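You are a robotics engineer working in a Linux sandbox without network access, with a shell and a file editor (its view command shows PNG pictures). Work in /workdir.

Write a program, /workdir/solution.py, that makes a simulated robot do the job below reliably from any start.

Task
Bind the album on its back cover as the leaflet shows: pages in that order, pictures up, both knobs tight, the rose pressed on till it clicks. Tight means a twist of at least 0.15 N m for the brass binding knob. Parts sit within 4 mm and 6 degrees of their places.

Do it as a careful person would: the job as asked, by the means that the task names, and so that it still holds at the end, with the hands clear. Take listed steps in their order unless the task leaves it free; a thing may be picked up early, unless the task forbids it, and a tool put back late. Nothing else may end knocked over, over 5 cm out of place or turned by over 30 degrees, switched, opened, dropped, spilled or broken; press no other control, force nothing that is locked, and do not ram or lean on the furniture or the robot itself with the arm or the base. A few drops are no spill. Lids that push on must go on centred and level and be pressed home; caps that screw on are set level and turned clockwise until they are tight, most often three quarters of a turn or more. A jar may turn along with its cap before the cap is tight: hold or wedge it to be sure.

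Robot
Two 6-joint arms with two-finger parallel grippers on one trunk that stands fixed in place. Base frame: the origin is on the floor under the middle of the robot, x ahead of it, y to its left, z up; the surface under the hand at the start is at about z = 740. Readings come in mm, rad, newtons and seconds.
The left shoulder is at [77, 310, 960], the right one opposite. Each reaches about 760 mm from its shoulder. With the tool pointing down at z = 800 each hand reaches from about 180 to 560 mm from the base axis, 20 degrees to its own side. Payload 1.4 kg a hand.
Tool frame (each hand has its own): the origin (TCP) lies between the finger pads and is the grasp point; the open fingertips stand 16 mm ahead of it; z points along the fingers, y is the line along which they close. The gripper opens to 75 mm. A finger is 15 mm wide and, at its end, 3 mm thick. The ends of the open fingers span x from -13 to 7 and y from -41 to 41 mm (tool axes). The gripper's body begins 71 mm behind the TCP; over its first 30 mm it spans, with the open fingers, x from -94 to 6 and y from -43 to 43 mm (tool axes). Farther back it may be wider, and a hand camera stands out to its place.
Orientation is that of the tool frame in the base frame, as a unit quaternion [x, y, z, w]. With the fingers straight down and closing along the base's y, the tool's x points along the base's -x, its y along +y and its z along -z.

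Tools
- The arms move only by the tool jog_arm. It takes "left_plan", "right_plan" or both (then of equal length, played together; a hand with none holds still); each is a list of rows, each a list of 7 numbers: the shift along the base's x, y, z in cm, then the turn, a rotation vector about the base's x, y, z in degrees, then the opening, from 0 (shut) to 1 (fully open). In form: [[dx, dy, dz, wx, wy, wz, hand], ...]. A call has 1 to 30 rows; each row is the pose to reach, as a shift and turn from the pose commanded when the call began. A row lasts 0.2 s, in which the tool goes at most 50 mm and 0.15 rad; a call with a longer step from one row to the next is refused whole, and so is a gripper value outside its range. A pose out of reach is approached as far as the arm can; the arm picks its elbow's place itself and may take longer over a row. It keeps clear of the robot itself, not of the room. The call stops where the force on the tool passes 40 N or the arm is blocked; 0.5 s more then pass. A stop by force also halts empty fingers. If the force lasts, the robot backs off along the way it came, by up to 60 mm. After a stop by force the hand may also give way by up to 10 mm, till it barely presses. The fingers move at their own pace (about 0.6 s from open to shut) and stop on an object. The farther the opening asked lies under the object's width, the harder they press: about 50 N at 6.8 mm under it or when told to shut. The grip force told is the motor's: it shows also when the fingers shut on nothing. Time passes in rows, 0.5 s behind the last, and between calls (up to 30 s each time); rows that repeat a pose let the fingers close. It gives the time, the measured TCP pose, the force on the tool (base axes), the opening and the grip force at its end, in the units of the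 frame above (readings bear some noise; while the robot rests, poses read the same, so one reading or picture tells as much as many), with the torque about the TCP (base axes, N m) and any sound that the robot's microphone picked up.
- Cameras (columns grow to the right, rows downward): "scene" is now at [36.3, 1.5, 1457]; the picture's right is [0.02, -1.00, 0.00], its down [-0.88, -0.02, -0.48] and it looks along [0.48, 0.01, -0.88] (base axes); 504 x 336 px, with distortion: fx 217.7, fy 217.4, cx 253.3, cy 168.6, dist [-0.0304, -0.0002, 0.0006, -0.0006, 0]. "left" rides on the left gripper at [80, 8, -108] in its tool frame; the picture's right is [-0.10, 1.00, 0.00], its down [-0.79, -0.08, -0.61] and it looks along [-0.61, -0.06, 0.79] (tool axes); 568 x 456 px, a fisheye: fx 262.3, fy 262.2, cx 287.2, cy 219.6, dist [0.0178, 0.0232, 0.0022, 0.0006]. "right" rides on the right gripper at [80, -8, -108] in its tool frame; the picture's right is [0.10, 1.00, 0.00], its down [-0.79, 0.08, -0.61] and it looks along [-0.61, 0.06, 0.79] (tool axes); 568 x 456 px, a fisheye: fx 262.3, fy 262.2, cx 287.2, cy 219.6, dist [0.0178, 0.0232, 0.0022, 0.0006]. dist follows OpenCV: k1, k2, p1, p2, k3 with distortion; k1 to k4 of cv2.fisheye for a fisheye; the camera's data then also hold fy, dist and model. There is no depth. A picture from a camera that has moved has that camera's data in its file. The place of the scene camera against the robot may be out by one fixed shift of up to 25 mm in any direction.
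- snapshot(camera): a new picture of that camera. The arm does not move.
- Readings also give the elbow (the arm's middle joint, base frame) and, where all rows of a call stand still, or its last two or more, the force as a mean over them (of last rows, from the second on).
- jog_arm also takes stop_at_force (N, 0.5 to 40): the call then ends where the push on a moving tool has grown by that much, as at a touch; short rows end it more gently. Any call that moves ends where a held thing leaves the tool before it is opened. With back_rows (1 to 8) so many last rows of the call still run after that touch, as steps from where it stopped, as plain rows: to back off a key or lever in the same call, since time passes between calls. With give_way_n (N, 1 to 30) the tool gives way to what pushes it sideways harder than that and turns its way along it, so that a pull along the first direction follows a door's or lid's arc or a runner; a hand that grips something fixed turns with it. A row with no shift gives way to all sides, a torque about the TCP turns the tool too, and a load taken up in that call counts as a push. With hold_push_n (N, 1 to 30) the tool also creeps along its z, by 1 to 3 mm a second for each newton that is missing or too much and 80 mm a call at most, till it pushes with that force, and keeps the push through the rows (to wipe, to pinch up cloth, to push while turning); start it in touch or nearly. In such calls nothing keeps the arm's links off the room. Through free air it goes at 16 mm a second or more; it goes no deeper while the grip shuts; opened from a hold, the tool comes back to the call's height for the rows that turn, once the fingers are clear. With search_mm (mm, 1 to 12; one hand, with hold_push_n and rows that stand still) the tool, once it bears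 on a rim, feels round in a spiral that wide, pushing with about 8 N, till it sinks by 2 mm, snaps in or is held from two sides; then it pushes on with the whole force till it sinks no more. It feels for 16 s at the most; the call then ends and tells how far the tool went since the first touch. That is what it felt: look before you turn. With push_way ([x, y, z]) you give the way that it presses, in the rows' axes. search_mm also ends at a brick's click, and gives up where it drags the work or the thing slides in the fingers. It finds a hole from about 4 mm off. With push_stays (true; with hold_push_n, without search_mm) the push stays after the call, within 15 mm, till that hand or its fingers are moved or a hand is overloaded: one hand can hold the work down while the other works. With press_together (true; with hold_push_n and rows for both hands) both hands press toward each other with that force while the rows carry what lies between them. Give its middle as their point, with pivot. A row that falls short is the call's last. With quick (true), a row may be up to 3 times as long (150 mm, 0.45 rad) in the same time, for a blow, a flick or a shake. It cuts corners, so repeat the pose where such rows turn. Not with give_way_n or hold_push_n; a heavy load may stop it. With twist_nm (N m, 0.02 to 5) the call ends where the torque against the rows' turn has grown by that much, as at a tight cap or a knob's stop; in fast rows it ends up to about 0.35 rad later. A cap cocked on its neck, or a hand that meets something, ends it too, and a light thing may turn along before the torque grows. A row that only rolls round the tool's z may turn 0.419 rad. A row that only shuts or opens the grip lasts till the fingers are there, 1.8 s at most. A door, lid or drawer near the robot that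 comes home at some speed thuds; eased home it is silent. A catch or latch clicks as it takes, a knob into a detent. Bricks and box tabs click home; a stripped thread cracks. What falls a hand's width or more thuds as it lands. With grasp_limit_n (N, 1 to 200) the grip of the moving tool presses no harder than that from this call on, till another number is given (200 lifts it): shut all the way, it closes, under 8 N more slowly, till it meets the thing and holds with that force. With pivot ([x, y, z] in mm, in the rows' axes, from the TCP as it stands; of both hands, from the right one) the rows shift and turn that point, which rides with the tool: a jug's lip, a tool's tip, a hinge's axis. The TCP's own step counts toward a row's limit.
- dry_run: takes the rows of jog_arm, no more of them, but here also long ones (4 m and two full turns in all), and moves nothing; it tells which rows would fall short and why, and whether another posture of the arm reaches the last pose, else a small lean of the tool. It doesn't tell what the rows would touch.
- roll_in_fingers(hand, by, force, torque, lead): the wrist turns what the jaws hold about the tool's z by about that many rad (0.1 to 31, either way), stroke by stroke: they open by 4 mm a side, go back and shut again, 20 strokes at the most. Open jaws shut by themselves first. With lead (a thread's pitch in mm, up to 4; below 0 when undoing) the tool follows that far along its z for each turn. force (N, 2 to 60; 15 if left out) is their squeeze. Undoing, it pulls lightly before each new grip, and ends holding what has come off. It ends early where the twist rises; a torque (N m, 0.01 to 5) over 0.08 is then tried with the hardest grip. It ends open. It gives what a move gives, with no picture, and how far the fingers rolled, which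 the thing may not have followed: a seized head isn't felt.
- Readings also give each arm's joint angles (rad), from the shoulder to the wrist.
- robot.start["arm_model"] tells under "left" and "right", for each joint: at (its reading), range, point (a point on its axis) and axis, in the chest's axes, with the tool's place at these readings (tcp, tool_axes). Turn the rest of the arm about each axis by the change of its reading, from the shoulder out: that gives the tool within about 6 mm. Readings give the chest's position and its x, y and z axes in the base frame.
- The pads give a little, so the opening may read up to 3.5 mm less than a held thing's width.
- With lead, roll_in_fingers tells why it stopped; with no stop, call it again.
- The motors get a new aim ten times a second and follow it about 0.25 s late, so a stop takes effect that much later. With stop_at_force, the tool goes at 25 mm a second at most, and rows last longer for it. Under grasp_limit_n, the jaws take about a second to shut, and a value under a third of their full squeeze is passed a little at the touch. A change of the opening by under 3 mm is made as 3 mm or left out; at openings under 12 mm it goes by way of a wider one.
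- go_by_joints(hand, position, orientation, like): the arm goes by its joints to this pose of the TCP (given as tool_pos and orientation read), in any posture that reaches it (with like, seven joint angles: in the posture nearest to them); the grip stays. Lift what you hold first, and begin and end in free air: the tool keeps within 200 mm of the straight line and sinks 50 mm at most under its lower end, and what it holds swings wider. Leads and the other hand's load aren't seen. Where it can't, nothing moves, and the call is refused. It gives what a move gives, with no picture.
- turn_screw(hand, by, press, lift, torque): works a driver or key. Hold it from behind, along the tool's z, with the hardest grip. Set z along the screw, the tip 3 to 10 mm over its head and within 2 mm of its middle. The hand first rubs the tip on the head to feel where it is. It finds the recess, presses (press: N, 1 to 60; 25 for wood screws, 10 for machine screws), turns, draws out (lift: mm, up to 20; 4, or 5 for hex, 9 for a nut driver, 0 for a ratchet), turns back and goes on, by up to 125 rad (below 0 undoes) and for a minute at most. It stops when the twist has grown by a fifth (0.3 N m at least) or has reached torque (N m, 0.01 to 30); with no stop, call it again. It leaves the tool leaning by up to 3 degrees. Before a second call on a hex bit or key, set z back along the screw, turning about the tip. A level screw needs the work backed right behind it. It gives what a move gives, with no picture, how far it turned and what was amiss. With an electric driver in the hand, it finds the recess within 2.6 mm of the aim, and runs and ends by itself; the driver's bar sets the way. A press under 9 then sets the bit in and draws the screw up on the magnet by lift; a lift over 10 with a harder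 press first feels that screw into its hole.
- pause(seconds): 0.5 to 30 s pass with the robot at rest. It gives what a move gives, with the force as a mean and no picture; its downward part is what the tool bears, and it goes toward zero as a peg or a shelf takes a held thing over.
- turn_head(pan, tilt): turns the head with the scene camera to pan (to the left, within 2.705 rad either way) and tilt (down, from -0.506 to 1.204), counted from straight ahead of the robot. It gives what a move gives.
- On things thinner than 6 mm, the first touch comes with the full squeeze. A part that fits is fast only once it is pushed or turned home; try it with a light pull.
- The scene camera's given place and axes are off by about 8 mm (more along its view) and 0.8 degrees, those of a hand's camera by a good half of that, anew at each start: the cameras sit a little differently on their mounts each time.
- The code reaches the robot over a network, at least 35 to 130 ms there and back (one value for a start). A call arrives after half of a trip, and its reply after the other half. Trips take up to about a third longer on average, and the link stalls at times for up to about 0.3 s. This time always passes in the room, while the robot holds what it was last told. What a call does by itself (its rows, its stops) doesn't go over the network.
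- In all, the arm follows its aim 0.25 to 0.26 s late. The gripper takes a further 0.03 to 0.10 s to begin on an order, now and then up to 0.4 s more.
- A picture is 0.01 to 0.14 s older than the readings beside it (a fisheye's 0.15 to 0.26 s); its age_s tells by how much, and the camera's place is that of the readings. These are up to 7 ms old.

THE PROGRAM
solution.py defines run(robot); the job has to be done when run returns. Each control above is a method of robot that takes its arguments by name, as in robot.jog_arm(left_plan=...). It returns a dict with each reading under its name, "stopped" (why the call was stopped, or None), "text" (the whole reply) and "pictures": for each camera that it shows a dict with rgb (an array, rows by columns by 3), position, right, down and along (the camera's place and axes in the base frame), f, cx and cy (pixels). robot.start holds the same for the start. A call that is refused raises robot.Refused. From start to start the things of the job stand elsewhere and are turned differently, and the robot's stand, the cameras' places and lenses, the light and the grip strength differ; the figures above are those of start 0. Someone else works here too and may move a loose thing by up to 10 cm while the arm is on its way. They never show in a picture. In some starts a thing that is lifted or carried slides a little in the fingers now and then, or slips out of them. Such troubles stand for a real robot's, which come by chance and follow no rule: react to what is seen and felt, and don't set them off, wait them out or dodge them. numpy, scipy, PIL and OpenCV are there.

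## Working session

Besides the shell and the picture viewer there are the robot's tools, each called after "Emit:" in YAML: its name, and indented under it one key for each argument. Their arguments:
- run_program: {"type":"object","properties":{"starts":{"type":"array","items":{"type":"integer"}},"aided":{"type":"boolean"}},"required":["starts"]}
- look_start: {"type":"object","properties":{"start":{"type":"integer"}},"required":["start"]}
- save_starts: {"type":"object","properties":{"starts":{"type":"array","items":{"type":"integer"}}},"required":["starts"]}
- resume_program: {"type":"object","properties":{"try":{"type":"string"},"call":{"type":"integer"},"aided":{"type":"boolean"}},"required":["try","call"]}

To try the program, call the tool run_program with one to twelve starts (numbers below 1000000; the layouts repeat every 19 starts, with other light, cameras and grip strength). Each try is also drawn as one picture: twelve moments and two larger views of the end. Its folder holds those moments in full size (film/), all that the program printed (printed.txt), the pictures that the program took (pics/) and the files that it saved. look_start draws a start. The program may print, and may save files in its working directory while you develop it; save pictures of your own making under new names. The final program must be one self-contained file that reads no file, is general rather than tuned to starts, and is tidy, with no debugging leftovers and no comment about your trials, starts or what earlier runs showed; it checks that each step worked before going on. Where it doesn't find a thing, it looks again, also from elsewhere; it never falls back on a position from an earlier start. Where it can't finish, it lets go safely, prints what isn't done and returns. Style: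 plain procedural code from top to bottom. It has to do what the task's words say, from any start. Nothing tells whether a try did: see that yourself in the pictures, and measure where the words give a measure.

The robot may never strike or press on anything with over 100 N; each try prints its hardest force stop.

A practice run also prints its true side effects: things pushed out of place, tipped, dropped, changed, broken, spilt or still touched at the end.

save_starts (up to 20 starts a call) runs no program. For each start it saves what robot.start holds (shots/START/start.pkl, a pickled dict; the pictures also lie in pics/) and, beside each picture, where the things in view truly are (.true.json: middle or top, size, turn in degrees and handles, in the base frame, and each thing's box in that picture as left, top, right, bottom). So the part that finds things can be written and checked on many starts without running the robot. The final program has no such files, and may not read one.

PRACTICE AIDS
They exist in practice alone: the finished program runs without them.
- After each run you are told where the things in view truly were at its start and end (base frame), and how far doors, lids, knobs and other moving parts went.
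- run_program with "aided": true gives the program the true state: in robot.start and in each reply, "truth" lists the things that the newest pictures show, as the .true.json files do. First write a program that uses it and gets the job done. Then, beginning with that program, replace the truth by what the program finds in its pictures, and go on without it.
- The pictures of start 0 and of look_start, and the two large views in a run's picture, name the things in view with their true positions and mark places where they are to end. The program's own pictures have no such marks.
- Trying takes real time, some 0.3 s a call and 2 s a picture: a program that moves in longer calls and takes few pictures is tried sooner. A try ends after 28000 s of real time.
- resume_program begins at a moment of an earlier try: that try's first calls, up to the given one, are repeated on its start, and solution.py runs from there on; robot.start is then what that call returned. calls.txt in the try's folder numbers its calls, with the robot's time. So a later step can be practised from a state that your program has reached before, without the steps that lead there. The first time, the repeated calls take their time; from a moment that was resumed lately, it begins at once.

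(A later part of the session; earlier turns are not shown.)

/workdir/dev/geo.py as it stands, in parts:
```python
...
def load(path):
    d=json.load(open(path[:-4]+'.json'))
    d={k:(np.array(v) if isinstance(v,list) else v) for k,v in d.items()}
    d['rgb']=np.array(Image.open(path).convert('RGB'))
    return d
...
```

View /workdir/pics/a.png

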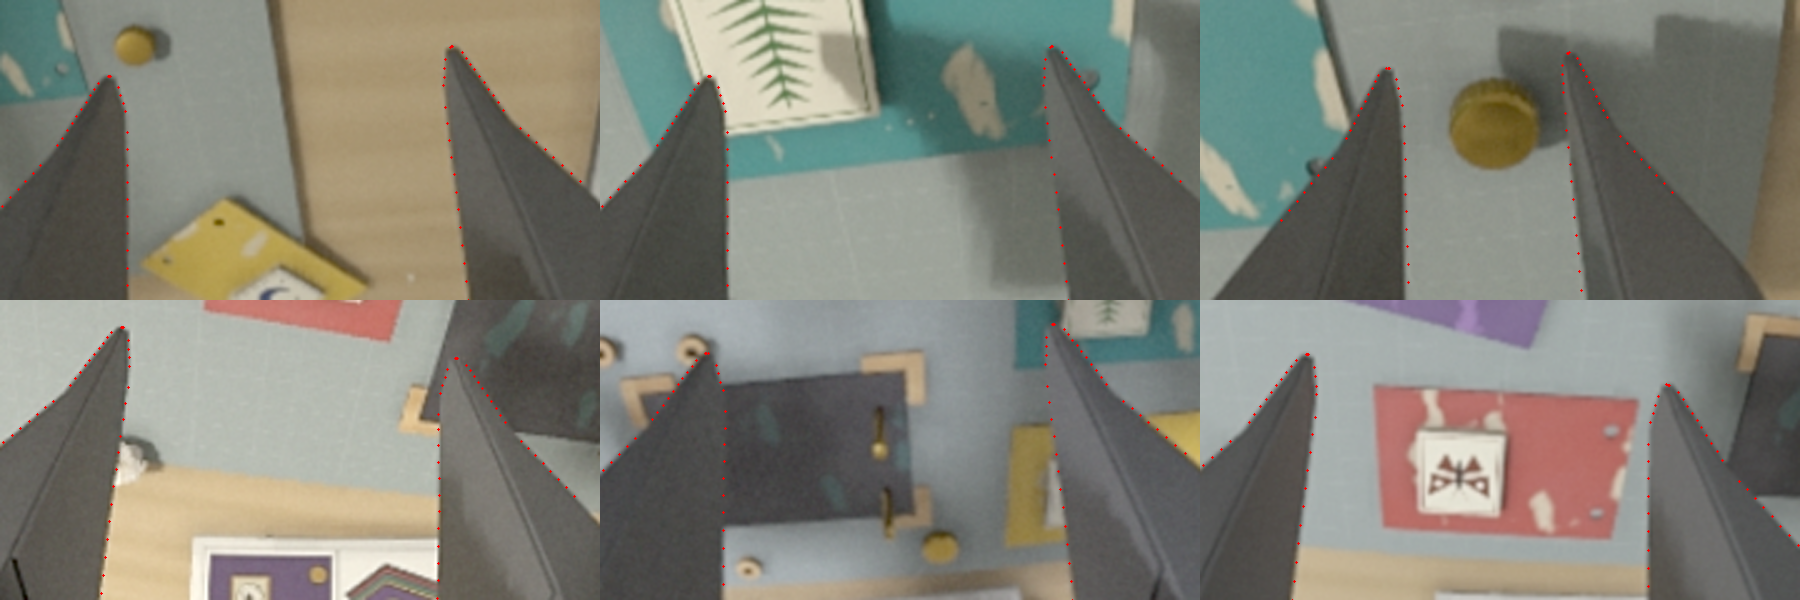

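```bash
cd /workdir
mkdir -p src; cat > src/a_head.py <<'E'
"""Bind the board album: thread pages and spacer rings on the posts, screw on the knobs, press on the rose.

Lengths are in mm. A pose is a 4x4 matrix. The hand cameras are located on the grid of the project board,
so all things are measured in one frame that does not depend on the arms' readings.
"""
import cv2
import numpy as np
from scipy.spatial.transform import Rotation

SIDE = {"left": 1, "right": -1}
JOINTS = [0, 1, 3, 4, 5, 6]
OPENING = 75.0
TABLE_Z = 740.0
BOARD_Z = 748.0
BOARD_HALF = np.array([170.0, 420.0])
BOARD_FROM_JIG = np.array([-45.0, 0.0])
GRID = 20.0
TRAVEL_Z = 860.0
UP = np.array([0.0, 0.0, 1.0])
# Outline of a finger as its camera sees it: tool x, thickness outward from the pad, tool z.
FINGER = np.array([[9.7, 14, -35], [8.8, 6.3, -13.7], [6.9, 2.8, 16], [6.9, 0, 16], [-6.1, 0, 16], [-40.8, 0, -35]])

arms = {}
world = {}


# ---------------------------------------------------------------- poses

def pose(place, yaw=0.0):
    T = np.eye(4)
    T[:3, :3] = Rotation.from_euler("z", yaw, degrees=True).as_matrix()
    T[:3, 3] = place
    return T


def hand_pose(place, yaw, pitch=0.0):
    """Fingers down, leaning by pitch so that they point away from the camera's side."""
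    T = pose(place, yaw)
    T[:3, :3] = T[:3, :3] @ Rotation.from_euler("y", 180 - pitch, degrees=True).as_matrix()
    return T


def nudge(T, step):
    """Shift a pose by step[:3] and turn it about its own origin by the rotation vector step[3:]."""
    N = T.copy()
    N[:3, 3] += step[:3]
    if len(step) == 6:
        N[:3, :3] = Rotation.from_rotvec(step[3:]).as_matrix() @ T[:3, :3]
    return N


def gap(T, T0):
    """The step that nudges T0 to T."""
    return np.r_[T[:3, 3] - T0[:3, 3], Rotation.from_matrix(T[:3, :3] @ T0[:3, :3].T).as_rotvec()]


def apply(T, points):
    return np.asarray(points, float) @ T[:3, :3].T + T[:3, 3]


def inverse(T):
    return np.linalg.inv(T)


def frame(axes, place):
    u, _, vt = np.linalg.svd(np.array(axes, float).T)
    T = np.eye(4)
    T[:3, :3] = u @ vt
    T[:3, 3] = place
    return T


def length(v):
    return np.linalg.norm(v, axis=-1)


def wrap(angle, period=360.0):
    return (angle + period / 2) % period - period / 2


def yaw_of(T):
    return np.degrees(np.arctan2(T[1, 0], T[0, 0]))


def tilt_of(T):
    return np.degrees(np.arccos(np.clip(T[2, 2], -1, 1)))


E
cat > src/b_arm.py <<'E'
# ---------------------------------------------------------------- arm model

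def set_up_arm(start, hand):
    model = start["arm_model"][hand]
    chest = np.array(start["chest position"], float)
    axes = np.array(model["axis"])[JOINTS]
    arm = dict(hand=hand, at=np.array(model["at"])[JOINTS], limits=np.array(model["range"])[JOINTS],
               points=np.array(model["point"])[JOINTS] + chest, axes=axes / length(axes)[:, None],
               home=frame(model["tool_axes"], model["tcp"] + chest), opening=OPENING,
               samples=[], errors=np.zeros(19), doubt=np.diag(ERROR_PRIOR ** 2), local=None)
    arm["told_mount"] = arm["mount"] = told_mount(hand)
    arms[hand] = arm
    note_readings(start)
    arm["command"] = arm["read"]
    arm["aim_q"] = arm["q"]


def told_mount(hand):
    place = np.array([80.0, 8 * SIDE[hand], -108])
    along = np.array([0, 0, -4.0]) - place
    along /= length(along)
    right = np.array([place[1], -place[0], 0]) / -length(place[:2])
    return frame([right, np.cross(along, right), along], place)


def note_readings(reply):
    for hand, arm in arms.items():
        T = np.eye(4)
        T[:3, :3] = Rotation.from_quat(reply[hand + "_orientation"]).as_matrix()
        T[:3, 3] = reply[hand + "_tool_pos"]
        arm.update(read=T, q=np.array(reply[hand + "_joint angles"])[JOINTS], width=reply[hand + "_gripper_width"],
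                   force=np.array(reply.get(hand + "_mean force", reply[hand + "_force"])),
                   moment=np.array(reply[hand + "_moment"]))


def kinematics(arm, q):
    """Tool pose, Jacobian and joint places at joint angles q."""
    R, t = np.eye(3), np.zeros(3)
    axes, places = np.empty((6, 3)), np.empty((6, 3))
    turns = Rotation.from_rotvec(arm["axes"] * (q - arm["at"])[:, None]).as_matrix()
    for j, (axis, point, turn) in enumerate(zip(arm["axes"], arm["points"], turns)):
        axes[j], places[j] = R @ axis, R @ point + t
        t = t + R @ (point - turn @ point)
        R = R @ turn
    T = np.eye(4)
    T[:3, :3], T[:3, 3] = R, t
    T = T @ arm["home"]
    return T, np.vstack([np.cross(axes, T[:3, 3] - places).T, axes.T]), places


def solve_joints(arm, T, q=None):
    """Joint angles that put the tool at T, or None where it is out of reach."""
    if q is None:
        side = SIDE[arm["hand"]]
        out = T[:2, 3] - arm["points"][0, :2]
        bearing = np.degrees(np.arctan2(out[1], out[0]))
        roll = wrap(np.degrees(np.arctan2(-T[0, 1], T[1, 1])) - bearing)
        q = np.array([-side * np.radians(bearing), 0.7, 1.4, 0.9, 1.57, side * np.radians(roll)])
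    weight = np.array([1, 1, 1, 200, 200, 200.0])
    for _ in range(25):
        q = np.clip(q, *arm["limits"].T)
        now, jacobian, _ = kinematics(arm, q)
        error = gap(T, now) * weight
        if length(error) < 0.01:
            return q
        jacobian = jacobian * weight[:, None]
        step = np.linalg.solve(jacobian.T @ jacobian + np.eye(6) * min(50, length(error)), jacobian.T @ error)
        q = q + step * min(1, 0.5 / np.abs(step).max())
    return None


# Joint offsets, sag of four joints under gravity, place of the base, and what is left of the camera's mounting.
ERROR_PRIOR = np.r_[np.radians([1.5, 1, 1, 4, 4, 4]), 0.02, 0.02, 0.05, 0.05, 8, 8, 4, 1, 1, 1, np.radians([0.4] * 3)]
ERROR_NOISE = np.r_[0.8, 0.8, 0.8, np.radians([0.2] * 3)]


def error_terms(arm, q):
    """How each error of the arm moves the true tool away from where it is read."""
    T, jacobian, places = kinematics(arm, q)
    lever = np.cross(jacobian[3:].T, apply(T, [-44, 0, -130]) - places)[:, 2] / 1000
    return np.hstack([jacobian, (jacobian * lever)[:, 1:5], np.eye(6)[:, :3], np.kron(np.eye(2), T[:3, :3])])


def reading_error(arm, q):
    error = error_terms(arm, q) @ arm["errors"]
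    if arm["local"] is not None:
        near_q, rest = arm["local"]
        error = error + rest * np.exp(-np.sum((q - near_q) ** 2) / 0.3)
    return error


def true_tool(arm):
    return nudge(arm["read"], reading_error(arm, arm["q"]))


def joints_for(arm, T, q=None):
    """Joint readings at which the true tool stands at T, or None."""
    q = solve_joints(arm, nudge(T, -reading_error(arm, q)) if q is not None else T, q)
    return None if q is None else solve_joints(arm, nudge(T, -reading_error(arm, q)), q)


def learn_errors(arm):
    """Fit the arm's errors to all camera poses measured so far."""
    information, pull = np.diag(ERROR_PRIOR ** -2), 0
    to_tool = inverse(arm["mount"])
    for q, terms, read, camera in arm["samples"]:
        error = gap(camera @ to_tool, read)
        weighted = terms.T / ERROR_NOISE ** 2
        information, pull = information + weighted @ terms, pull + weighted @ error
    arm["doubt"] = np.linalg.inv(information)
    arm["errors"] = arm["doubt"] @ pull
    arm["local"] = q, error - terms @ arm["errors"]


# ---------------------------------------------------------------- moving

def send(robot, arm, commands, opening=None, **options):
    """Play commanded poses. Returns the reply and whether they were played to the end."""
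    if opening is not None:
        arm["opening"] = float(np.clip(opening, 0, OPENING))
    for first in range(0, len(commands), 30):
        part = commands[first:first + 30]
        steps = [gap(T, arm["command"]) for T in part]
        rows = [[float(v) for v in (*(s[:3] / 10), *np.degrees(s[3:]), arm["opening"] / OPENING)] for s in steps]
        reply = robot.jog_arm(**{arm["hand"] + "_plan": rows}, **options)
        note_readings(reply)
        if reply["stopped"] or "out of reach" in reply["text"]:
            arm["command"], arm["aim_q"] = arm["read"], arm["q"]
            return reply, False
        arm["command"] = part[-1]
    q = solve_joints(arm, arm["command"], arm["q"])
    arm["aim_q"] = arm["q"] if q is None else q
    return reply, True


def fill_rows(start, poses, stride=45.0):
    """Put poses in between, so that no row is too long."""
    rows = []
    for T in poses:
        step = gap(T, start)
        count = int(max(length(step[:3]) / stride, length(step[3:]) / 0.14)) + 1
        rows += [nudge(start, step * k / count) for k in range(1, count + 1)]
        start = T
    return rows


def swing(arm, q0, q1):
    """Poses from q0 to q1 along the joints, no lower than the line between the ends."""
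    T0, T1 = kinematics(arm, q0)[0], kinematics(arm, q1)[0]
    count = int(max(length(gap(T1, T0)[:3]) / 36, np.abs(q1 - q0).max() / 0.11)) + 1
    poses = []
    for share in np.arange(1, count + 1) / count:
        T = kinematics(arm, q0 + share * (q1 - q0))[0]
        T[2, 3] = max(T[2, 3], T0[2, 3] + share * (T1[2, 3] - T0[2, 3]))
        poses.append(T)
    return poses


def wobble(arm, q, point, sizes):
    """Poses that rock the hand about a point, so that every joint works free of its friction."""
    T, jacobian, _ = kinematics(arm, q)
    lever = T[:3, 3] - apply(T, point)
    twists = np.vstack([np.cross(np.eye(3), lever).T, np.eye(3)])
    rates = np.linalg.solve(jacobian, twists)
    wanted = np.array([0.011, 0.017, 0.02, 0.02, 0.018, 0.018])
    out = np.r_[T[:2, 3] - arm["points"][0, :2], 0]
    out /= length(out)
    turns = [a * out + b * np.cross(UP, out) + c * UP
             for a in (-0.035, -0.025, 0.025, 0.035) for b in (0.03, 0.045) for c in (-0.02, 0, 0.02)]
    turn = max(turns, key=lambda w: np.minimum(np.abs(rates @ w) / wanted, 1).sum() - 10 * length(w))
    return [twists @ turn * size for size in sizes]


E
cat > src/c_cam.py <<'E'
# ---------------------------------------------------------------- cameras

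def project(pic, points, camera=None):
    camera = pic["pose"] if camera is None else camera
    p = (np.asarray(points, float) - camera[:3, 3]) @ camera[:3, :3]
    k = pic["dist"]
    if pic["model"] == "fisheye":
        radius = np.hypot(p[..., 0], p[..., 1]) + 1e-9
        angle = np.arctan2(radius, p[..., 2])
        a2 = angle ** 2
        scale = angle * (1 + a2 * (k[0] + a2 * (k[1] + a2 * (k[2] + a2 * k[3])))) / radius
        x, y = p[..., 0] * scale, p[..., 1] * scale
    else:
        depth = np.maximum(p[..., 2], 1e-3)
        a, b = p[..., 0] / depth, p[..., 1] / depth
        r2 = np.minimum(a * a + b * b, 4)
        scale = 1 + r2 * (k[0] + r2 * (k[1] + r2 * k[4]))
        x = a * scale + 2 * k[2] * a * b + k[3] * (r2 + 2 * a * a)
        y = b * scale + k[2] * (r2 + 2 * b * b) + 2 * k[3] * a * b
    return np.stack([pic["f"] * x + pic["cx"], pic["fy"] * y + pic["cy"]], -1)


def fisheye_rays(pic):
    rows, columns = pic["rgb"].shape[:2]
    x, y = np.meshgrid((np.arange(columns) - pic["cx"]) / pic["f"], (np.arange(rows) - pic["cy"]) / pic["fy"])
    radius = np.hypot(x, y) + 1e-9
    table = np.linspace(0, 1.6, 2000)
    angle = np.interp(radius, table * np.polyval([*pic["dist"][::-1], 1], table ** 2), table)
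    return np.stack([x / radius * np.sin(angle), y / radius * np.sin(angle), np.cos(angle)], -1)


def on_plane(camera, rays, z):
    ways = rays @ camera[:3, :3].T
    return camera[:3, 3] + ways * ((z - camera[2, 3]) / np.minimum(ways[..., 2], -1e-3))[..., None]


def blur(image, sigma):
    return cv2.GaussianBlur(image, (0, 0), sigma)


def sample(image, pixels, smooth=False):
    pixels = pixels.astype(np.float32)
    return cv2.remap(image, pixels[..., 0], pixels[..., 1], cv2.INTER_CUBIC if smooth else cv2.INTER_LINEAR)


def plane_points(low, high, z, step):
    """A raster on a level plane; its rows run along x, its columns along y."""
    x, y = np.meshgrid(np.arange(low[0], high[0], step), np.arange(low[1], high[1], step), indexing="ij")
    return np.stack([x, y, np.full(x.shape, z)], -1)


def take_picture(robot, camera):
    pic = dict(robot.snapshot(camera=camera)["pictures"][camera], camera=camera)
    pic["pose"] = frame([pic["right"], pic["down"], pic["along"]], pic["position"])
    pic["colour"] = pic["rgb"].astype(np.float32)
    pic["grey"] = pic["colour"] @ np.array([0.3, 0.55, 0.15], np.float32)
    return pic


def tint_of(colour):
    """Red over green and blue over green, as logarithms: this hardly changes in a shadow."""
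    return np.log((np.maximum(colour[..., [0, 2]], 0) + 4) / (np.maximum(colour[..., 1:2], 0) + 4))


def gripper_mask(pic, arm):
    """The pixels that the gripper leaves free."""
    free = np.ones(pic["grey"].shape, np.uint8)
    shapes = [np.array([[x, y, z] for x in (-94, 6) for y in (-48, 48) for z in (-71, -101)], float)]
    for side in (-1, 1):
        outline = np.vstack([FINGER, [[10, 27, -71], [-66, 0, -71], [10, 0, -71]]])
        outline[:, 1] = side * (arm["width"] / 2 + outline[:, 1])
        shapes += [outline[1:], outline[[0, 1, 5, 6, 7, 8]]]
        shapes[-2] = outline[1:6]
    for shape in shapes:
        hull = cv2.convexHull(np.round(project(pic, shape, arm["mount"])).astype(np.int32))
        cv2.fillConvexPoly(free, hull, 0)
    free[int(project(pic, [6, 0, -71], arm["mount"])[1]):] = 0
    free &= arm["rays"][..., 2] > 0.47
    return cv2.erode(free, np.ones((5, 5)), borderValue=0) > 0


def find_edges(image, pixels, normals, reach, way=None):
    """For each point the strongest step in the image along its normal: offset in pixels, and height."""
    offsets = np.arange(-reach - 1, reach + 1.1, 0.5)
    profile = sample(image, pixels[:, None] + offsets[None, :, None] * normals[:, None], True)
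    steps = (profile[:, 2:] - profile[:, :-2]).reshape(len(pixels), len(offsets) - 2, -1)
    steps = length(steps) if way is None else np.einsum("nkc,nc->nk", steps, way)
    offsets = offsets[1:-1]
    peaks = (steps[:, 1:-1] >= steps[:, :-2]) & (steps[:, 1:-1] > steps[:, 2:])
    merit = np.where(peaks, steps[:, 1:-1] * np.exp(-0.5 * (offsets[1:-1] / reach) ** 2), 0)
    n, k = np.arange(len(pixels)), merit.argmax(1) + 1
    a, b, c = steps[n, k - 1], steps[n, k], steps[n, k + 1]
    fine = np.clip((a - c) / np.minimum(2 * (a - 2 * b + c), -1e-9), -0.5, 0.5)
    return offsets[k] + 0.5 * fine, np.where(merit.max(1) > 0, b, 0)


def outline_pixels(pic, points, outward, tangents, camera=None):
    """Where outline points show in the picture, and the outward normal there."""
    pixels = project(pic, points, camera)
    along = project(pic, points + 0.1 * tangents, camera) - pixels
    normals = np.stack([along[:, 1], -along[:, 0]], 1) / length(along)[:, None]
    side = np.sum(normals * (project(pic, points + 0.1 * outward, camera) - pixels), 1)
    return pixels, normals * np.where(side < 0, -1, 1)[:, None]


def robust_step(jacobian, offsets, weights, prior, away, scale):
    """Least squares with little weight for outliers; away is how far the estimate is from its prior."""
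    step = np.zeros(jacobian.shape[1])
    for spread in scale * np.array([4, 2, 1.4, 1, 1]):
        w = weights / (1 + ((offsets - jacobian @ step) / spread) ** 2) ** 2 / scale ** 2
        step = np.linalg.solve(jacobian.T @ (jacobian * w[:, None]) + prior, jacobian.T @ (w * offsets) - prior @ away)
    return step


def calibrate_mount(arm, pics):
    """Find where the camera sits on its hand from the outline of the open fingers."""
    points, outward, tangents = [], [], []
    for side in (-1, 1):
        corners = FINGER * [1, side, 1] + [0, side * OPENING / 2, 0]
        for a, b, count, out in zip(corners, corners[1:], (8, 10, 3, 4, 14), (side, side, 0, -side, -side)):
            shares = np.linspace(0.15, 0.85, count) if count > 3 else np.full(count, 0.5)
            points += [a + (b - a) * s for s in shares]
            tangents += [b - a] * count
            outward += [[0, out, 0] if out else [1, 0, 0]] * count
    points, outward, tangents = np.array(points), np.array(outward, float), np.array(tangents)
    pic, told = pics[0], arm["told_mount"]
    grey = np.mean([p["grey"] for p in pics], 0)
    _, normals = outline_pixels(pic, points, outward, tangents, told)
    shifts = np.stack(np.meshgrid(np.arange(-9, 9.1, 0.6), np.arange(-9, 9.1, 0.6), np.arange(-18, 18.1, 1.2)), -1)
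    shifts = shifts.reshape(-1, 3) @ told[:3, :3].T
    pixels = project(pic, points - shifts[:, None], told)
    level = np.log(blur(grey, 1) + 10)
    contrast = sample(level, pixels + 1.5 * normals) - sample(level, pixels - 1.5 * normals)
    mount = nudge(told, shifts[np.clip(contrast, -0.1, 0.5).sum(1).argmax()])
    prior = np.diag(np.r_[[10.0] * 3, np.radians([0.15] * 3)] ** -2)
    for reach in (4, 3, 2, 2):
        pixels, normals = outline_pixels(pic, points, outward, tangents, mount)
        offsets, heights = find_edges(blur(grey, 0.6), pixels, normals, reach, np.ones((len(points), 1)))
        jacobian = np.stack([np.sum((project(pic, points, nudge(mount, d)) - pixels) * normals, 1) / 1e-4
                             for d in np.eye(6) * 1e-4], 1)
        mount = nudge(mount, robust_step(jacobian, offsets, heights > 2.5, prior, gap(mount, told), 0.5))
    arm["mount"] = mount
    return np.mean((np.abs(offsets) < 1) & (heights > 2.5)) > 0.6


# ---------------------------------------------------------------- locating a hand camera on the board's grid

def board_pixels(pic, arm, camera):
    """The pixels that show bare board. Also notes the board's tint in the picture."""
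    spots = on_plane(camera, arm["rays"], BOARD_Z)
    inside = np.all(np.abs(spots[..., :2] - world["board"]) < BOARD_HALF, -1) & pic["free"]
    near = length(spots - camera[:3, 3]) < 2.4 * (camera[2, 3] - BOARD_Z)
    tint, light = tint_of(blur(pic["colour"], 1.5)), blur(pic["grey"], 3)
    expected = arm.get("tint", np.array([-0.05, -0.05]))
    like = inside & (length(tint - expected) < (0.12 if "tint" in arm else 0.4))
    pic["tint"] = expected
    if like.sum() < 500:
        return like & False
    counts, xs, ys = np.histogram2d(*tint[like].T, bins=80, range=[[-0.8, 0.8]] * 2, weights=light[like] ** 2)
    i, j = np.unravel_index(blur(counts, 1).argmax(), counts.shape)
    pic["tint"] = np.median(tint[like & (length(tint - [xs[i] + 0.01, ys[j] + 0.01]) < 0.08)], 0)
    bare = inside & near & (length(tint - pic["tint"]) < 0.11)
    bare &= np.hypot(*np.gradient(np.log(blur(pic["grey"], 1.3) + 4))) < 0.035
    if bare.any():
        bare &= light > 0.4 * np.percentile(light[bare], 70)
    bare = cv2.morphologyEx(bare.astype(np.uint8), cv2.MORPH_CLOSE, np.ones((3, 3)))
    return cv2.erode(bare, np.ones((7, 7))) > 0


def line_image(pic, bare, sigma):
    """Thin bright lines on the bare board, and the noise in that image."""
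    mask = bare.astype(np.float32)
    fine, wide = (blur(pic["grey"] * mask, s) / (blur(mask, s) + 1e-3) for s in (sigma, 2.5 * sigma))
    lines = (fine - wide) * mask
    noise = 1.48 * np.median(np.abs(lines[bare])) + 1e-3
    return np.clip(lines, -4 * noise, 4 * noise).astype(np.float32), noise


def search_grid_attitude(pic, arm, camera, bare, span):
    """The tilt, turn and height of the camera that make the grid square and of the right size."""
    lines, _ = line_image(pic, bare, 1.0)
    spots = on_plane(camera, arm["rays"][bare], BOARD_Z)
    middle = np.average(spots, 0, length(spots - camera[:3, 3]) ** -4)
    raster = plane_points(middle - 128, middle + 127.5, BOARD_Z, 1.0)
    window = np.exp(-0.5 * (length(raster - middle) / 75) ** 2).astype(np.float32)
    turns, scales = np.meshgrid(np.radians(np.arange(-span, span + 0.1, 0.4)), np.arange(0.87, 1.15, 0.007))

    def squareness(tilt_x, tilt_y):
        tilted = nudge(camera, np.radians([0, 0, 0, tilt_x, tilt_y, 0]))
        image = cv2.copyMakeBorder(sample(lines, project(pic, raster, tilted)) * window, 0, 256, 0, 256, 0)
        spectrum = np.fft.fftshift(length(cv2.dft(image, flags=cv2.DFT_COMPLEX_OUTPUT)))
        score = sum(sample(spectrum, 256 + (512 * order / GRID / scales)[..., None] * np.dstack([np.sin(a), np.cos(a)]))
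                    for order in (2, 3, 4) for a in (turns, turns + np.pi / 2))
        best = np.unravel_index(score.argmax(), score.shape)
        return score[best], tilt_x, tilt_y, turns[best], scales[best]

    tilts = np.arange(-span, span + 0.1, 2)
    best = max(squareness(a, b) for a in tilts for b in tilts)
    for step in (1, 0.5):
        best = max(squareness(best[1] + a * step, best[2] + b * step) for a in (-1, 0, 1) for b in (-1, 0, 1))
    _, tilt_x, tilt_y, turn, scale = best
    camera = nudge(camera, np.radians([0, 0, 0, tilt_x, tilt_y, 0]))
    return nudge(camera, np.array([0, 0, (camera[2, 3] - BOARD_Z) * (1 / scale - 1), 0, 0, -turn]))


def fit_grid(pic, arm, camera, bare, prior):
    """Refine the camera's pose on the grid lines. Returns it and how far the lines stand out of the noise."""
    corner = world["board"] - BOARD_HALF
    rays = arm["rays"][bare]
    light = blur(pic["grey"], 3)[bare]
    spots = on_plane(camera, rays, BOARD_Z)
    votes = line_image(pic, bare, 1.0)[0][bare] * length(spots - camera[:3, 3]) ** -2
    for axis in (0, 1):
        phase = np.bincount(((spots[:, axis] - corner[axis]) * 4 // 1).astype(int) % 80, votes, 80)
        phase = np.convolve(np.tile(phase, 3), np.hanning(13), "same")[80:160]
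        camera = nudge(camera, -np.eye(3)[axis] * wrap((phase.argmax() + 0.5) / 4, GRID))
    first = camera
    for sigma, rounds in ((2.2, 3), (1.4, 3), (0.9, 5)):
        lines, noise = line_image(pic, bare, sigma)
        lines, noise = lines[bare], noise * 3.5 * sigma
        narrow, wide = np.hypot(sigma, 0.9), np.hypot(2.5 * sigma, 0.9)
        for _ in range(rounds):
            spots = on_plane(camera, rays, BOARD_Z)
            sight = spots - camera[:3, 3]
            model, jacobian = 0, 0
            for axis in (0, 1):
                normal = np.eye(3)[axis] - np.outer(sight[:, axis] / sight[:, 2], UP)
                zoom = pic["f"] / length(sight) / length(normal)
                off = wrap(spots[:, axis] - corner[axis], GRID) * zoom
                a, b = (np.exp(-0.5 * (off / s) ** 2) / s for s in (narrow, wide))
                model = model + light * zoom * (a - b)
                slope = light * zoom ** 2 * off * (b / wide ** 2 - a / narrow ** 2)
                jacobian = jacobian + slope[:, None] * np.hstack([normal, np.cross(sight, normal)])
            gain = model @ lines / (model @ model)
            if gain <= 0:
                return camera, 0.0
            jacobian = jacobian * gain / noise
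            camera = nudge(camera, np.linalg.solve(jacobian.T @ jacobian + prior, jacobian.T @ (lines - gain * model)
                                                   / noise - prior @ gap(camera, first)))
    return camera, gain * length(model) / noise


GRID_PRIOR = np.diag(np.r_[3, 3, 2, np.radians([0.6] * 3)] ** -2)


def hand_picture(robot, arm):
    pic = take_picture(robot, arm["hand"])
    if "rays" not in arm:
        arm["rays"] = fisheye_rays(pic)
    pic.update(read=pic["pose"] @ inverse(arm["told_mount"]), q=arm["q"], free=gripper_mask(pic, arm),
               width=arm["width"])
    pic["pose"] = nudge(pic["read"], reading_error(arm, arm["q"])) @ arm["mount"]
    return pic


def keep_sample(arm, pic):
    arm["samples"].append((pic["q"], error_terms(arm, pic["q"]), pic["read"], pic["pose"]))
    arm["tint"] = pic["tint"]
    learn_errors(arm)


def look(robot, arm):
    """A picture of a hand's camera with its true pose. "located" tells whether the grid confirmed that pose."""
    pic = hand_picture(robot, arm)
    expected = pic["pose"]
    terms = error_terms(arm, arm["q"])
    doubt = np.sqrt(np.diag(terms @ arm["doubt"] @ terms.T) + ERROR_NOISE ** 2)
    bare = board_pixels(pic, arm, expected)
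    pic["located"], pic["score"] = False, 0
    if bare.sum() > 2500:
        starts = [lambda: expected, lambda: search_grid_attitude(pic, arm, expected, bare, 2)]
        for start in starts[::-1] if doubt[3:].max() > 0.008 else starts:
            camera, score = fit_grid(pic, arm, start(), bare, GRID_PRIOR)
            change = np.abs(gap(camera, expected))
            pic["score"] = score
            if score > 10 and np.all(change < np.r_[6, 6, 6, [0.025] * 3] + 2 * doubt):
                pic.update(pose=camera, located=True)
                keep_sample(arm, pic)
                break
    pic["tool"] = pic["pose"] @ inverse(arm["mount"])
    return pic


E
cat > src/d_setup.py <<'E'
# ---------------------------------------------------------------- getting to know the place

def bearing_to(arm, place):
    out = np.asarray(place)[:2] - arm["points"][0, :2]
    return np.degrees(np.arctan2(out[1], out[0]))


def travel(robot, arm, T, opening=None, clear=TRAVEL_Z):
    """Rise to the height clear, swing across and sink to the true pose T. Returns whether it got there."""
    goal = joints_for(arm, T)
    if goal is None:
        return False
    start, end = arm["command"], kinematics(arm, goal)[0]
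    poses = []
    ends = []
    for T_end, q in ((start, arm["aim_q"]), (end, goal)):
        raised = nudge(T_end, UP * max(0, clear - T_end[2, 3]))
        raised_q = solve_joints(arm, raised, q)
        ends.append(q if raised_q is None else raised_q)
    poses += [kinematics(arm, ends[0])[0]] + swing(arm, *ends) + [end, end]
    return send(robot, arm, fill_rows(start, poses), opening)[1]


def park(robot, arm):
    side = SIDE[arm["hand"]]
    return travel(robot, arm, hand_pose([270, 430 * side, 960], 20 * side), OPENING)


def back_cover_match(pic, middle, reach, step):
    """The place near middle that looks most like the dark back cover in its four light brackets."""
    half = np.array([80.0, 102.0])
    raster = plane_points(middle - reach - half, middle + reach + half, BOARD_Z + 4, step)
    pixels = project(pic, raster)
    image = np.log(sample(pic["grey"], pixels) + 10)
    x, y = np.abs(plane_points(-half, half + step / 2, 0, step)[..., :2]).transpose(2, 0, 1)
    template = np.where((x < 57.5) & (y < 80), -1.0, np.where((x > 33) & (x < 68) & (y > 56) & (y < 91), 0.3, 0))
    if "free" in pic:
        seen = sample(pic["free"].astype(np.float32), pixels) > 0.99
        image = np.where(seen, image, np.median(image[seen]) - 0.4)
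    score = cv2.matchTemplate(image.astype(np.float32), template.astype(np.float32), cv2.TM_CCOEFF_NORMED)
    i, j = np.unravel_index(score.argmax(), score.shape)
    return raster[i, j, :2] + half, score[i, j]


def find_back_cover(robot):
    for pan, tilt in ((0.15, 1.0), (-0.2, 0.9), (0.5, 0.9)):
        robot.turn_head(pan=pan, tilt=tilt)
        place, score = back_cover_match(take_picture(robot, "scene"), np.array([480.0, 50.0]), np.array([200, 400]), 2.5)
        if score > 0.6:
            world["jig"], world["board"] = place, place + BOARD_FROM_JIG
            return True
    return False


def view_pose(arm, place, turn, height, back):
    """A pose that looks at place with the hand turned from its bearing; the fingers stay behind the place."""
    yaw = bearing_to(arm, place) + turn
    ahead = np.array([np.cos(np.radians(yaw)), np.sin(np.radians(yaw))])
    for pitch in (0, 10, 20, 30, 40):
        spot = np.asarray(place)[:2] + ahead * (back - 2.5 * pitch)
        T = hand_pose([*spot, height], yaw, pitch)
        q = joints_for(arm, T)
        if q is not None and q[2] > 0.6 and q[3] < 1.48:
            return T
    return None


def calibrate(robot, arm):
    """Look at the back cover from several sides, to tie the arm's readings and its camera to the board."""
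    pics = []
    for turn in (0, 45, -45, 20, -20, 65, -65):
        T = view_pose(arm, world["jig"], turn, 900, 30)
        if T is None or not travel(robot, arm, T, OPENING):
            continue
        pic = hand_picture(robot, arm)
        bare = board_pixels(pic, arm, pic["pose"])
        if bare.sum() < 5000:
            continue
        pic["pose"] = search_grid_attitude(pic, arm, pic["pose"], bare, 4 if pics else 8)
        place, match = back_cover_match(pic, world["jig"], 60, 1.0)
        if match < 0.6:
            continue
        if not any(other["samples"] for other in arms.values()):
            world["jig"], world["board"] = place, place + BOARD_FROM_JIG
        pic["pose"] = nudge(pic["pose"], np.r_[world["jig"] - place, 0])
        bare = board_pixels(pic, arm, pic["pose"])
        pic["pose"], score = fit_grid(pic, arm, pic["pose"], bare, GRID_PRIOR / 10)
        trace("calibrate", arm["hand"], turn, match, score)
        if score < 10:
            continue
        pic["located"] = True
        pics.append(pic)
        mounted = calibrate_mount(arm, pics)
        keep_sample(arm, pic)
        if len(pics) >= 3 and mounted:
            return pics
    return None


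E
cat > src/dev.py <<'E'
# ---- development only
import pickle, time
np.set_printoptions(precision=2, suppress=True, linewidth=220)
LOG = []
LAST = {}
def trace(*a):
    print('[%d %.0fs]' % (len(LOG), LAST.get('t', 0)), *[round(float(x), 2) if isinstance(x, (float, np.floating)) else x for x in a], flush=True)
class Logged:
    def __init__(self, robot):
        self.r = robot; self.start = robot.start; self.Refused = robot.Refused; LAST.update(robot.start)
    def __getattr__(self, name):
        def call(**k):
            try: r = getattr(self.r, name)(**k)
            except self.r.Refused as e:
                LOG.append((name, k, 'refused ' + str(e))); trace('REFUSED', name, e); raise
            LOG.append((name, k, r)); LAST.update(r)
            if r.get('stopped'): trace('STOPPED', r['stopped'])
            for ln in r['text'].split('\n'):
                if name != 'dry_run' and any(w in ln for w in ('out of reach', 'sound', 'heard', 'micro')): trace('TEXT', ln[:200])
            return r
        return call
def truth(name):
    return [t for t in LAST.get('truth', []) if name in t['name']]
_run = run
def run(robot):
    t0 = time.process_time()
    try: _run(Logged(robot))
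    finally:
        trace('cpu', time.process_time() - t0)
        if not getattr(robot, 'is_replay', False) is True: pickle.dump((robot.start, LOG), open('log.pkl', 'wb'))
E
cat > build.sh <<'E'
#!/bin/bash
# ./build.sh MAIN  -> dev build with logging
cd /workdir; cat src/[a-y]_*.py ${1:-src/z_main.py} src/dev.py > solution.py; python3 -m py_compile solution.py
E
chmod +x build.sh
cat > dev/replay.py <<'E'
import pickle, runpy, types, sys, numpy as np
class Done(BaseException): pass
class Replay:
    is_replay=True
    class Refused(Exception): pass
    def __init__(s,run,stop=None):
        s.start,s.log=pickle.load(open(f'/workdir/runs/{run}/log.pkl','rb')); s.i=0; s.stop=stop
    def __getattr__(s,name):
        def call(**k):
            if s.i>=len(s.log) or s.i==s.stop: raise Done()
            n,kk,r=s.log[s.i]
            if n!=name: print('diverged at',s.i,n,name); raise Done()
            s.i+=1
            if isinstance(r,str): raise s.Refused(r)
            return r
        return call
def module(path='/workdir/solution.py'):
    m=types.ModuleType('sol'); exec(compile(open(path).read(),path,'exec'),m.__dict__); return m
def replay(run,stop=None,path='/workdir/solution.py',patch=None):
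    m=module(path); r=Replay(run,stop)
    if patch: patch(m)
    try: m.run(r)
    except Done: pass
    return m,r
E
cat > dev/main_survey.py <<'E'
def run(robot):
    for hand in SIDE: set_up_arm(robot.start, hand)
    for hand in SIDE: park(robot, arms[hand])
    trace(find_back_cover(robot), world, truth('back')[0]['centre'])
    pics = world['pics'] = []
    for hand, arm in arms.items():
        got = calibrate(robot, arm)
        trace(hand, got is not None, world['jig'], gap(arm['mount'], arm['told_mount']), arm['errors'][:6] * 57.3)
        pics += got
        side = SIDE[hand]
        for dx, dy, pitch in ((-110, 150, 0), (-110, 350, 0), (20, 380, 20), (20, 150, 20)):
            place = world['jig'] + [dx, dy * side]
            place[0] = max(place[0], 320)
            yaw = bearing_to(arm, place) / 2
            T = hand_pose([*place, 910], yaw, pitch)
            for k in range(10):
                q = joints_for(arm, T)
                if q is not None and q[2] > 0.6: break
                T = nudge(T, [-20, 0, 0])
            ok = travel(robot, arm, T, 0)
            t0 = true_tool(arm)
            pic = look(robot, arm); pics.append(pic)
            trace(ok, pic['located'], pic['score'], gap(pic['tool'], t0) * [1, 1, 1, 57, 57, 57])
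        park(robot, arm)
E
./build.sh dev/main_survey.py
```

```text
(no output)
```

Emit:
run_program:
  starts: [0,5]
  aided: true

```text
start 0: the program crashed; ended at 6 s after 4 calls; force stops 0; side effects: none; picture: runs/006_start0/film.png
truly, at the start (base frame, mm): red album page middle [378.0, -162.0, 753.0], turned -2.0 degrees; wooden spacer ring middle [318.0, 345.0, 752.0], turned -37.0 degrees; wooden spacer ring middle [418.0, 111.0, 752.0], turned -129.0 degrees; teal album page middle [345.0, 220.0, 753.0], turned -90.0 degrees; wooden spacer ring middle [526.0, 177.0, 752.0], turned 176.0 degrees; wooden spacer ring middle [309.0, 115.0, 752.0], turned 72.0 degrees; yellow album page middle [583.0, 377.0, 753.0], turned 39.0 degrees; wooden spacer ring middle [543.0, 111.0, 752.0], turned 146.0 degrees; wooden spacer ring middle [299.0, -16.0, 752.0], turned 69.0 degrees; purple front cover middle [343.0, -303.0, 757.0], turned 180.0 degrees; brass binding knob middle [366.0, 337.0, 754.0], turned -141.0 degrees; brass binding knob middle [461.0, 128.0, 754.0], turned 51.0 degrees; white cover rose middle [566.0, -268.0, 758.0], turned 95.0 degrees; album project board middle [405.0, 0.0, 746.0], turned -90.0 degrees; back cover middle [450.0, 0.0, 772.0], turned -90.0 degrees; album leaflet middle [712.0, 6.0, 873.0], turned -81.0 degrees
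truly, at the end (base frame, mm): red album page middle [378.0, -162.0, 753.0], turned -2.0 degrees; wooden spacer ring middle [318.0, 345.0, 752.0], turned -37.0 degrees; wooden spacer ring middle [418.0, 111.0, 752.0], turned -129.0 degrees; teal album page middle [345.0, 220.0, 753.0], turned -90.0 degrees; wooden spacer ring middle [526.0, 177.0, 752.0], turned 176.0 degrees; wooden spacer ring middle [309.0, 115.0, 752.0], turned 72.0 degrees; yellow album page middle [583.0, 377.0, 753.0], turned 39.0 degrees; wooden spacer ring middle [543.0, 111.0, 752.0], turned 146.0 degrees; wooden spacer ring middle [299.0, -16.0, 752.0], turned 69.0 degrees; purple front cover middle [343.0, -303.0, 757.0], turned 180.0 degrees; brass binding knob middle [366.0, 337.0, 754.0], turned -141.0 degrees; brass binding knob middle [461.0, 128.0, 754.0], turned 51.0 degrees; white cover rose middle [566.0, -268.0, 758.0], turned 95.0 degrees
[4 6s] cpu 0.03
Traceback (most recent call last):
  File "solution.py", line 694, in run
    try: _run(Logged(robot))
         ~~~~^^^^^^^^^^^^^^^
  File "solution.py", line 647, in run
    trace(find_back_cover(robot), world, truth('back')[0]['centre'])
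                                         ~~~~~~~~~~~~~^^^
IndexError: list index out of range

start 5: the program ran to its end; ended at 64 s after 34 calls; force stops 0; side effects: none; picture: runs/006_start5/film.png
truly, at the start (base frame, mm): red album page middle [492.0, -206.0, 753.0], turned -95.0 degrees; wooden spacer ring middle [479.0, 203.0, 752.0], turned 90.0 degrees; wooden spacer ring middle [380.0, -63.0, 752.0], turned 23.0 degrees; teal album page middle [295.0, 320.0, 753.0], turned -90.0 degrees; wooden spacer ring middle [252.0, 192.0, 752.0], turned 55.0 degrees; wooden spacer ring middle [311.0, 80.0, 752.0], turned -16.0 degrees; yellow album page middle [445.0, 320.0, 753.0], turned -90.0 degrees; wooden spacer ring middle [381.0, -279.0, 752.0], turned 173.0 degrees; wooden spacer ring middle [245.0, 56.0, 752.0], turned 73.0 degrees; purple front cover middle [280.0, -94.0, 757.0], turned -87.0 degrees; brass binding knob middle [438.0, 527.0, 751.0], turned 59.0 degrees; brass binding knob middle [524.0, 503.0, 754.0], turned 91.0 degrees; white cover rose middle [468.0, -335.0, 752.0], turned -163.0 degrees; album project board middle [355.0, 100.0, 746.0], turned -90.0 degrees; back cover middle [400.0, 100.0, 772.0], turned -90.0 degrees; album leaflet middle [642.0, 102.0, 873.0], turned -89.0 degrees
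truly, at the end (base frame, mm): red album page middle [492.0, -206.0, 753.0], turned -95.0 degrees; wooden spacer ring middle [479.0, 203.0, 752.0], turned 90.0 degrees; wooden spacer ring middle [380.0, -63.0, 752.0], turned 23.0 degrees; teal album page middle [295.0, 320.0, 753.0], turned -90.0 degrees; wooden spacer ring middle [252.0, 192.0, 752.0], turned 55.0 degrees; wooden spacer ring middle [311.0, 80.0, 752.0], turned -16.0 degrees; yellow album page middle [445.0, 320.0, 753.0], turned -90.0 degrees; wooden spacer ring middle [381.0, -279.0, 752.0], turned 173.0 degrees; wooden spacer ring middle [245.0, 56.0, 752.0], turned 73.0 degrees; purple front cover middle [280.0, -94.0, 757.0], turned -87.0 degrees; brass binding knob middle [438.0, 527.0, 751.0], turned 59.0 degrees; brass binding knob middle [524.0, 503.0, 754.0], turned 91.0 degrees; white cover rose middle [468.0, -335.0, 752.0], turned -163.0 degrees; album project board middle [355.0, 100.0, 746.0], turned -90.0 degrees; back cover middle [400.0, 100.0, 772.0], turned -90.0 degrees; folded teal t-shirt middle [521.0, -709.0, 770.0], turned -89.0 degrees
[4 6s] True {'jig': array([422.5, 112.5]), 'board': array([377.5, 112.5])} [400.0, 100.0, 772.0]
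[6 10s] calibrate left 0 0.79 35.97
[8 14s] calibrate left 45 0.91 49.72
[10 18s] calibrate left -45 0.65 41.11
[10 18s] left True [399.5  97.5] [ 3.09 -1.43 -4.65 -0.    0.    0.  ] [-0.84  0.02  0.07  0.19 -2.63  0.16]
[12 24s] True True 49.95 [ 1.38 -0.31  1.66 -0.07 -0.2  -0.03]
[14 27s] True True 47.51 [ 1.05  0.29  0.95 -0.02 -0.19  0.14]
[16 29s] True True 40.96 [-3.    1.36  1.13  0.    0.11  0.37]
[18 31s] True True 41.1 [-1.11  0.71  0.06 -0.08  0.04  0.15]
[21 40s] calibrate right 0 0.76 23.98
[23 44s] calibrate right 45 0.66 19.44
[25 49s] calibrate right -45 0.81 24.41
[25 49s] right True [399.5  97.5] [-1.9   0.02  6.95 -0.   -0.    0.  ] [-0.   -0.12  0.34  0.05  0.58 -0.81]
[27 52s] True True 28.61 [ 2.22  1.62  1.4  -0.05 -0.37 -0.27]
[29 55s] True True 26.25 [ 0.48  2.64  0.53  0.4  -0.3   0.07]
[31 57s] True True 22.91 [0.69 0.91 0.62 0.29 0.13 0.06]
[33 60s] True True 27.79 [ 0.14 -1.46  0.24  0.23 -0.08 -0.03]
[34 64s] cpu 7.36
```

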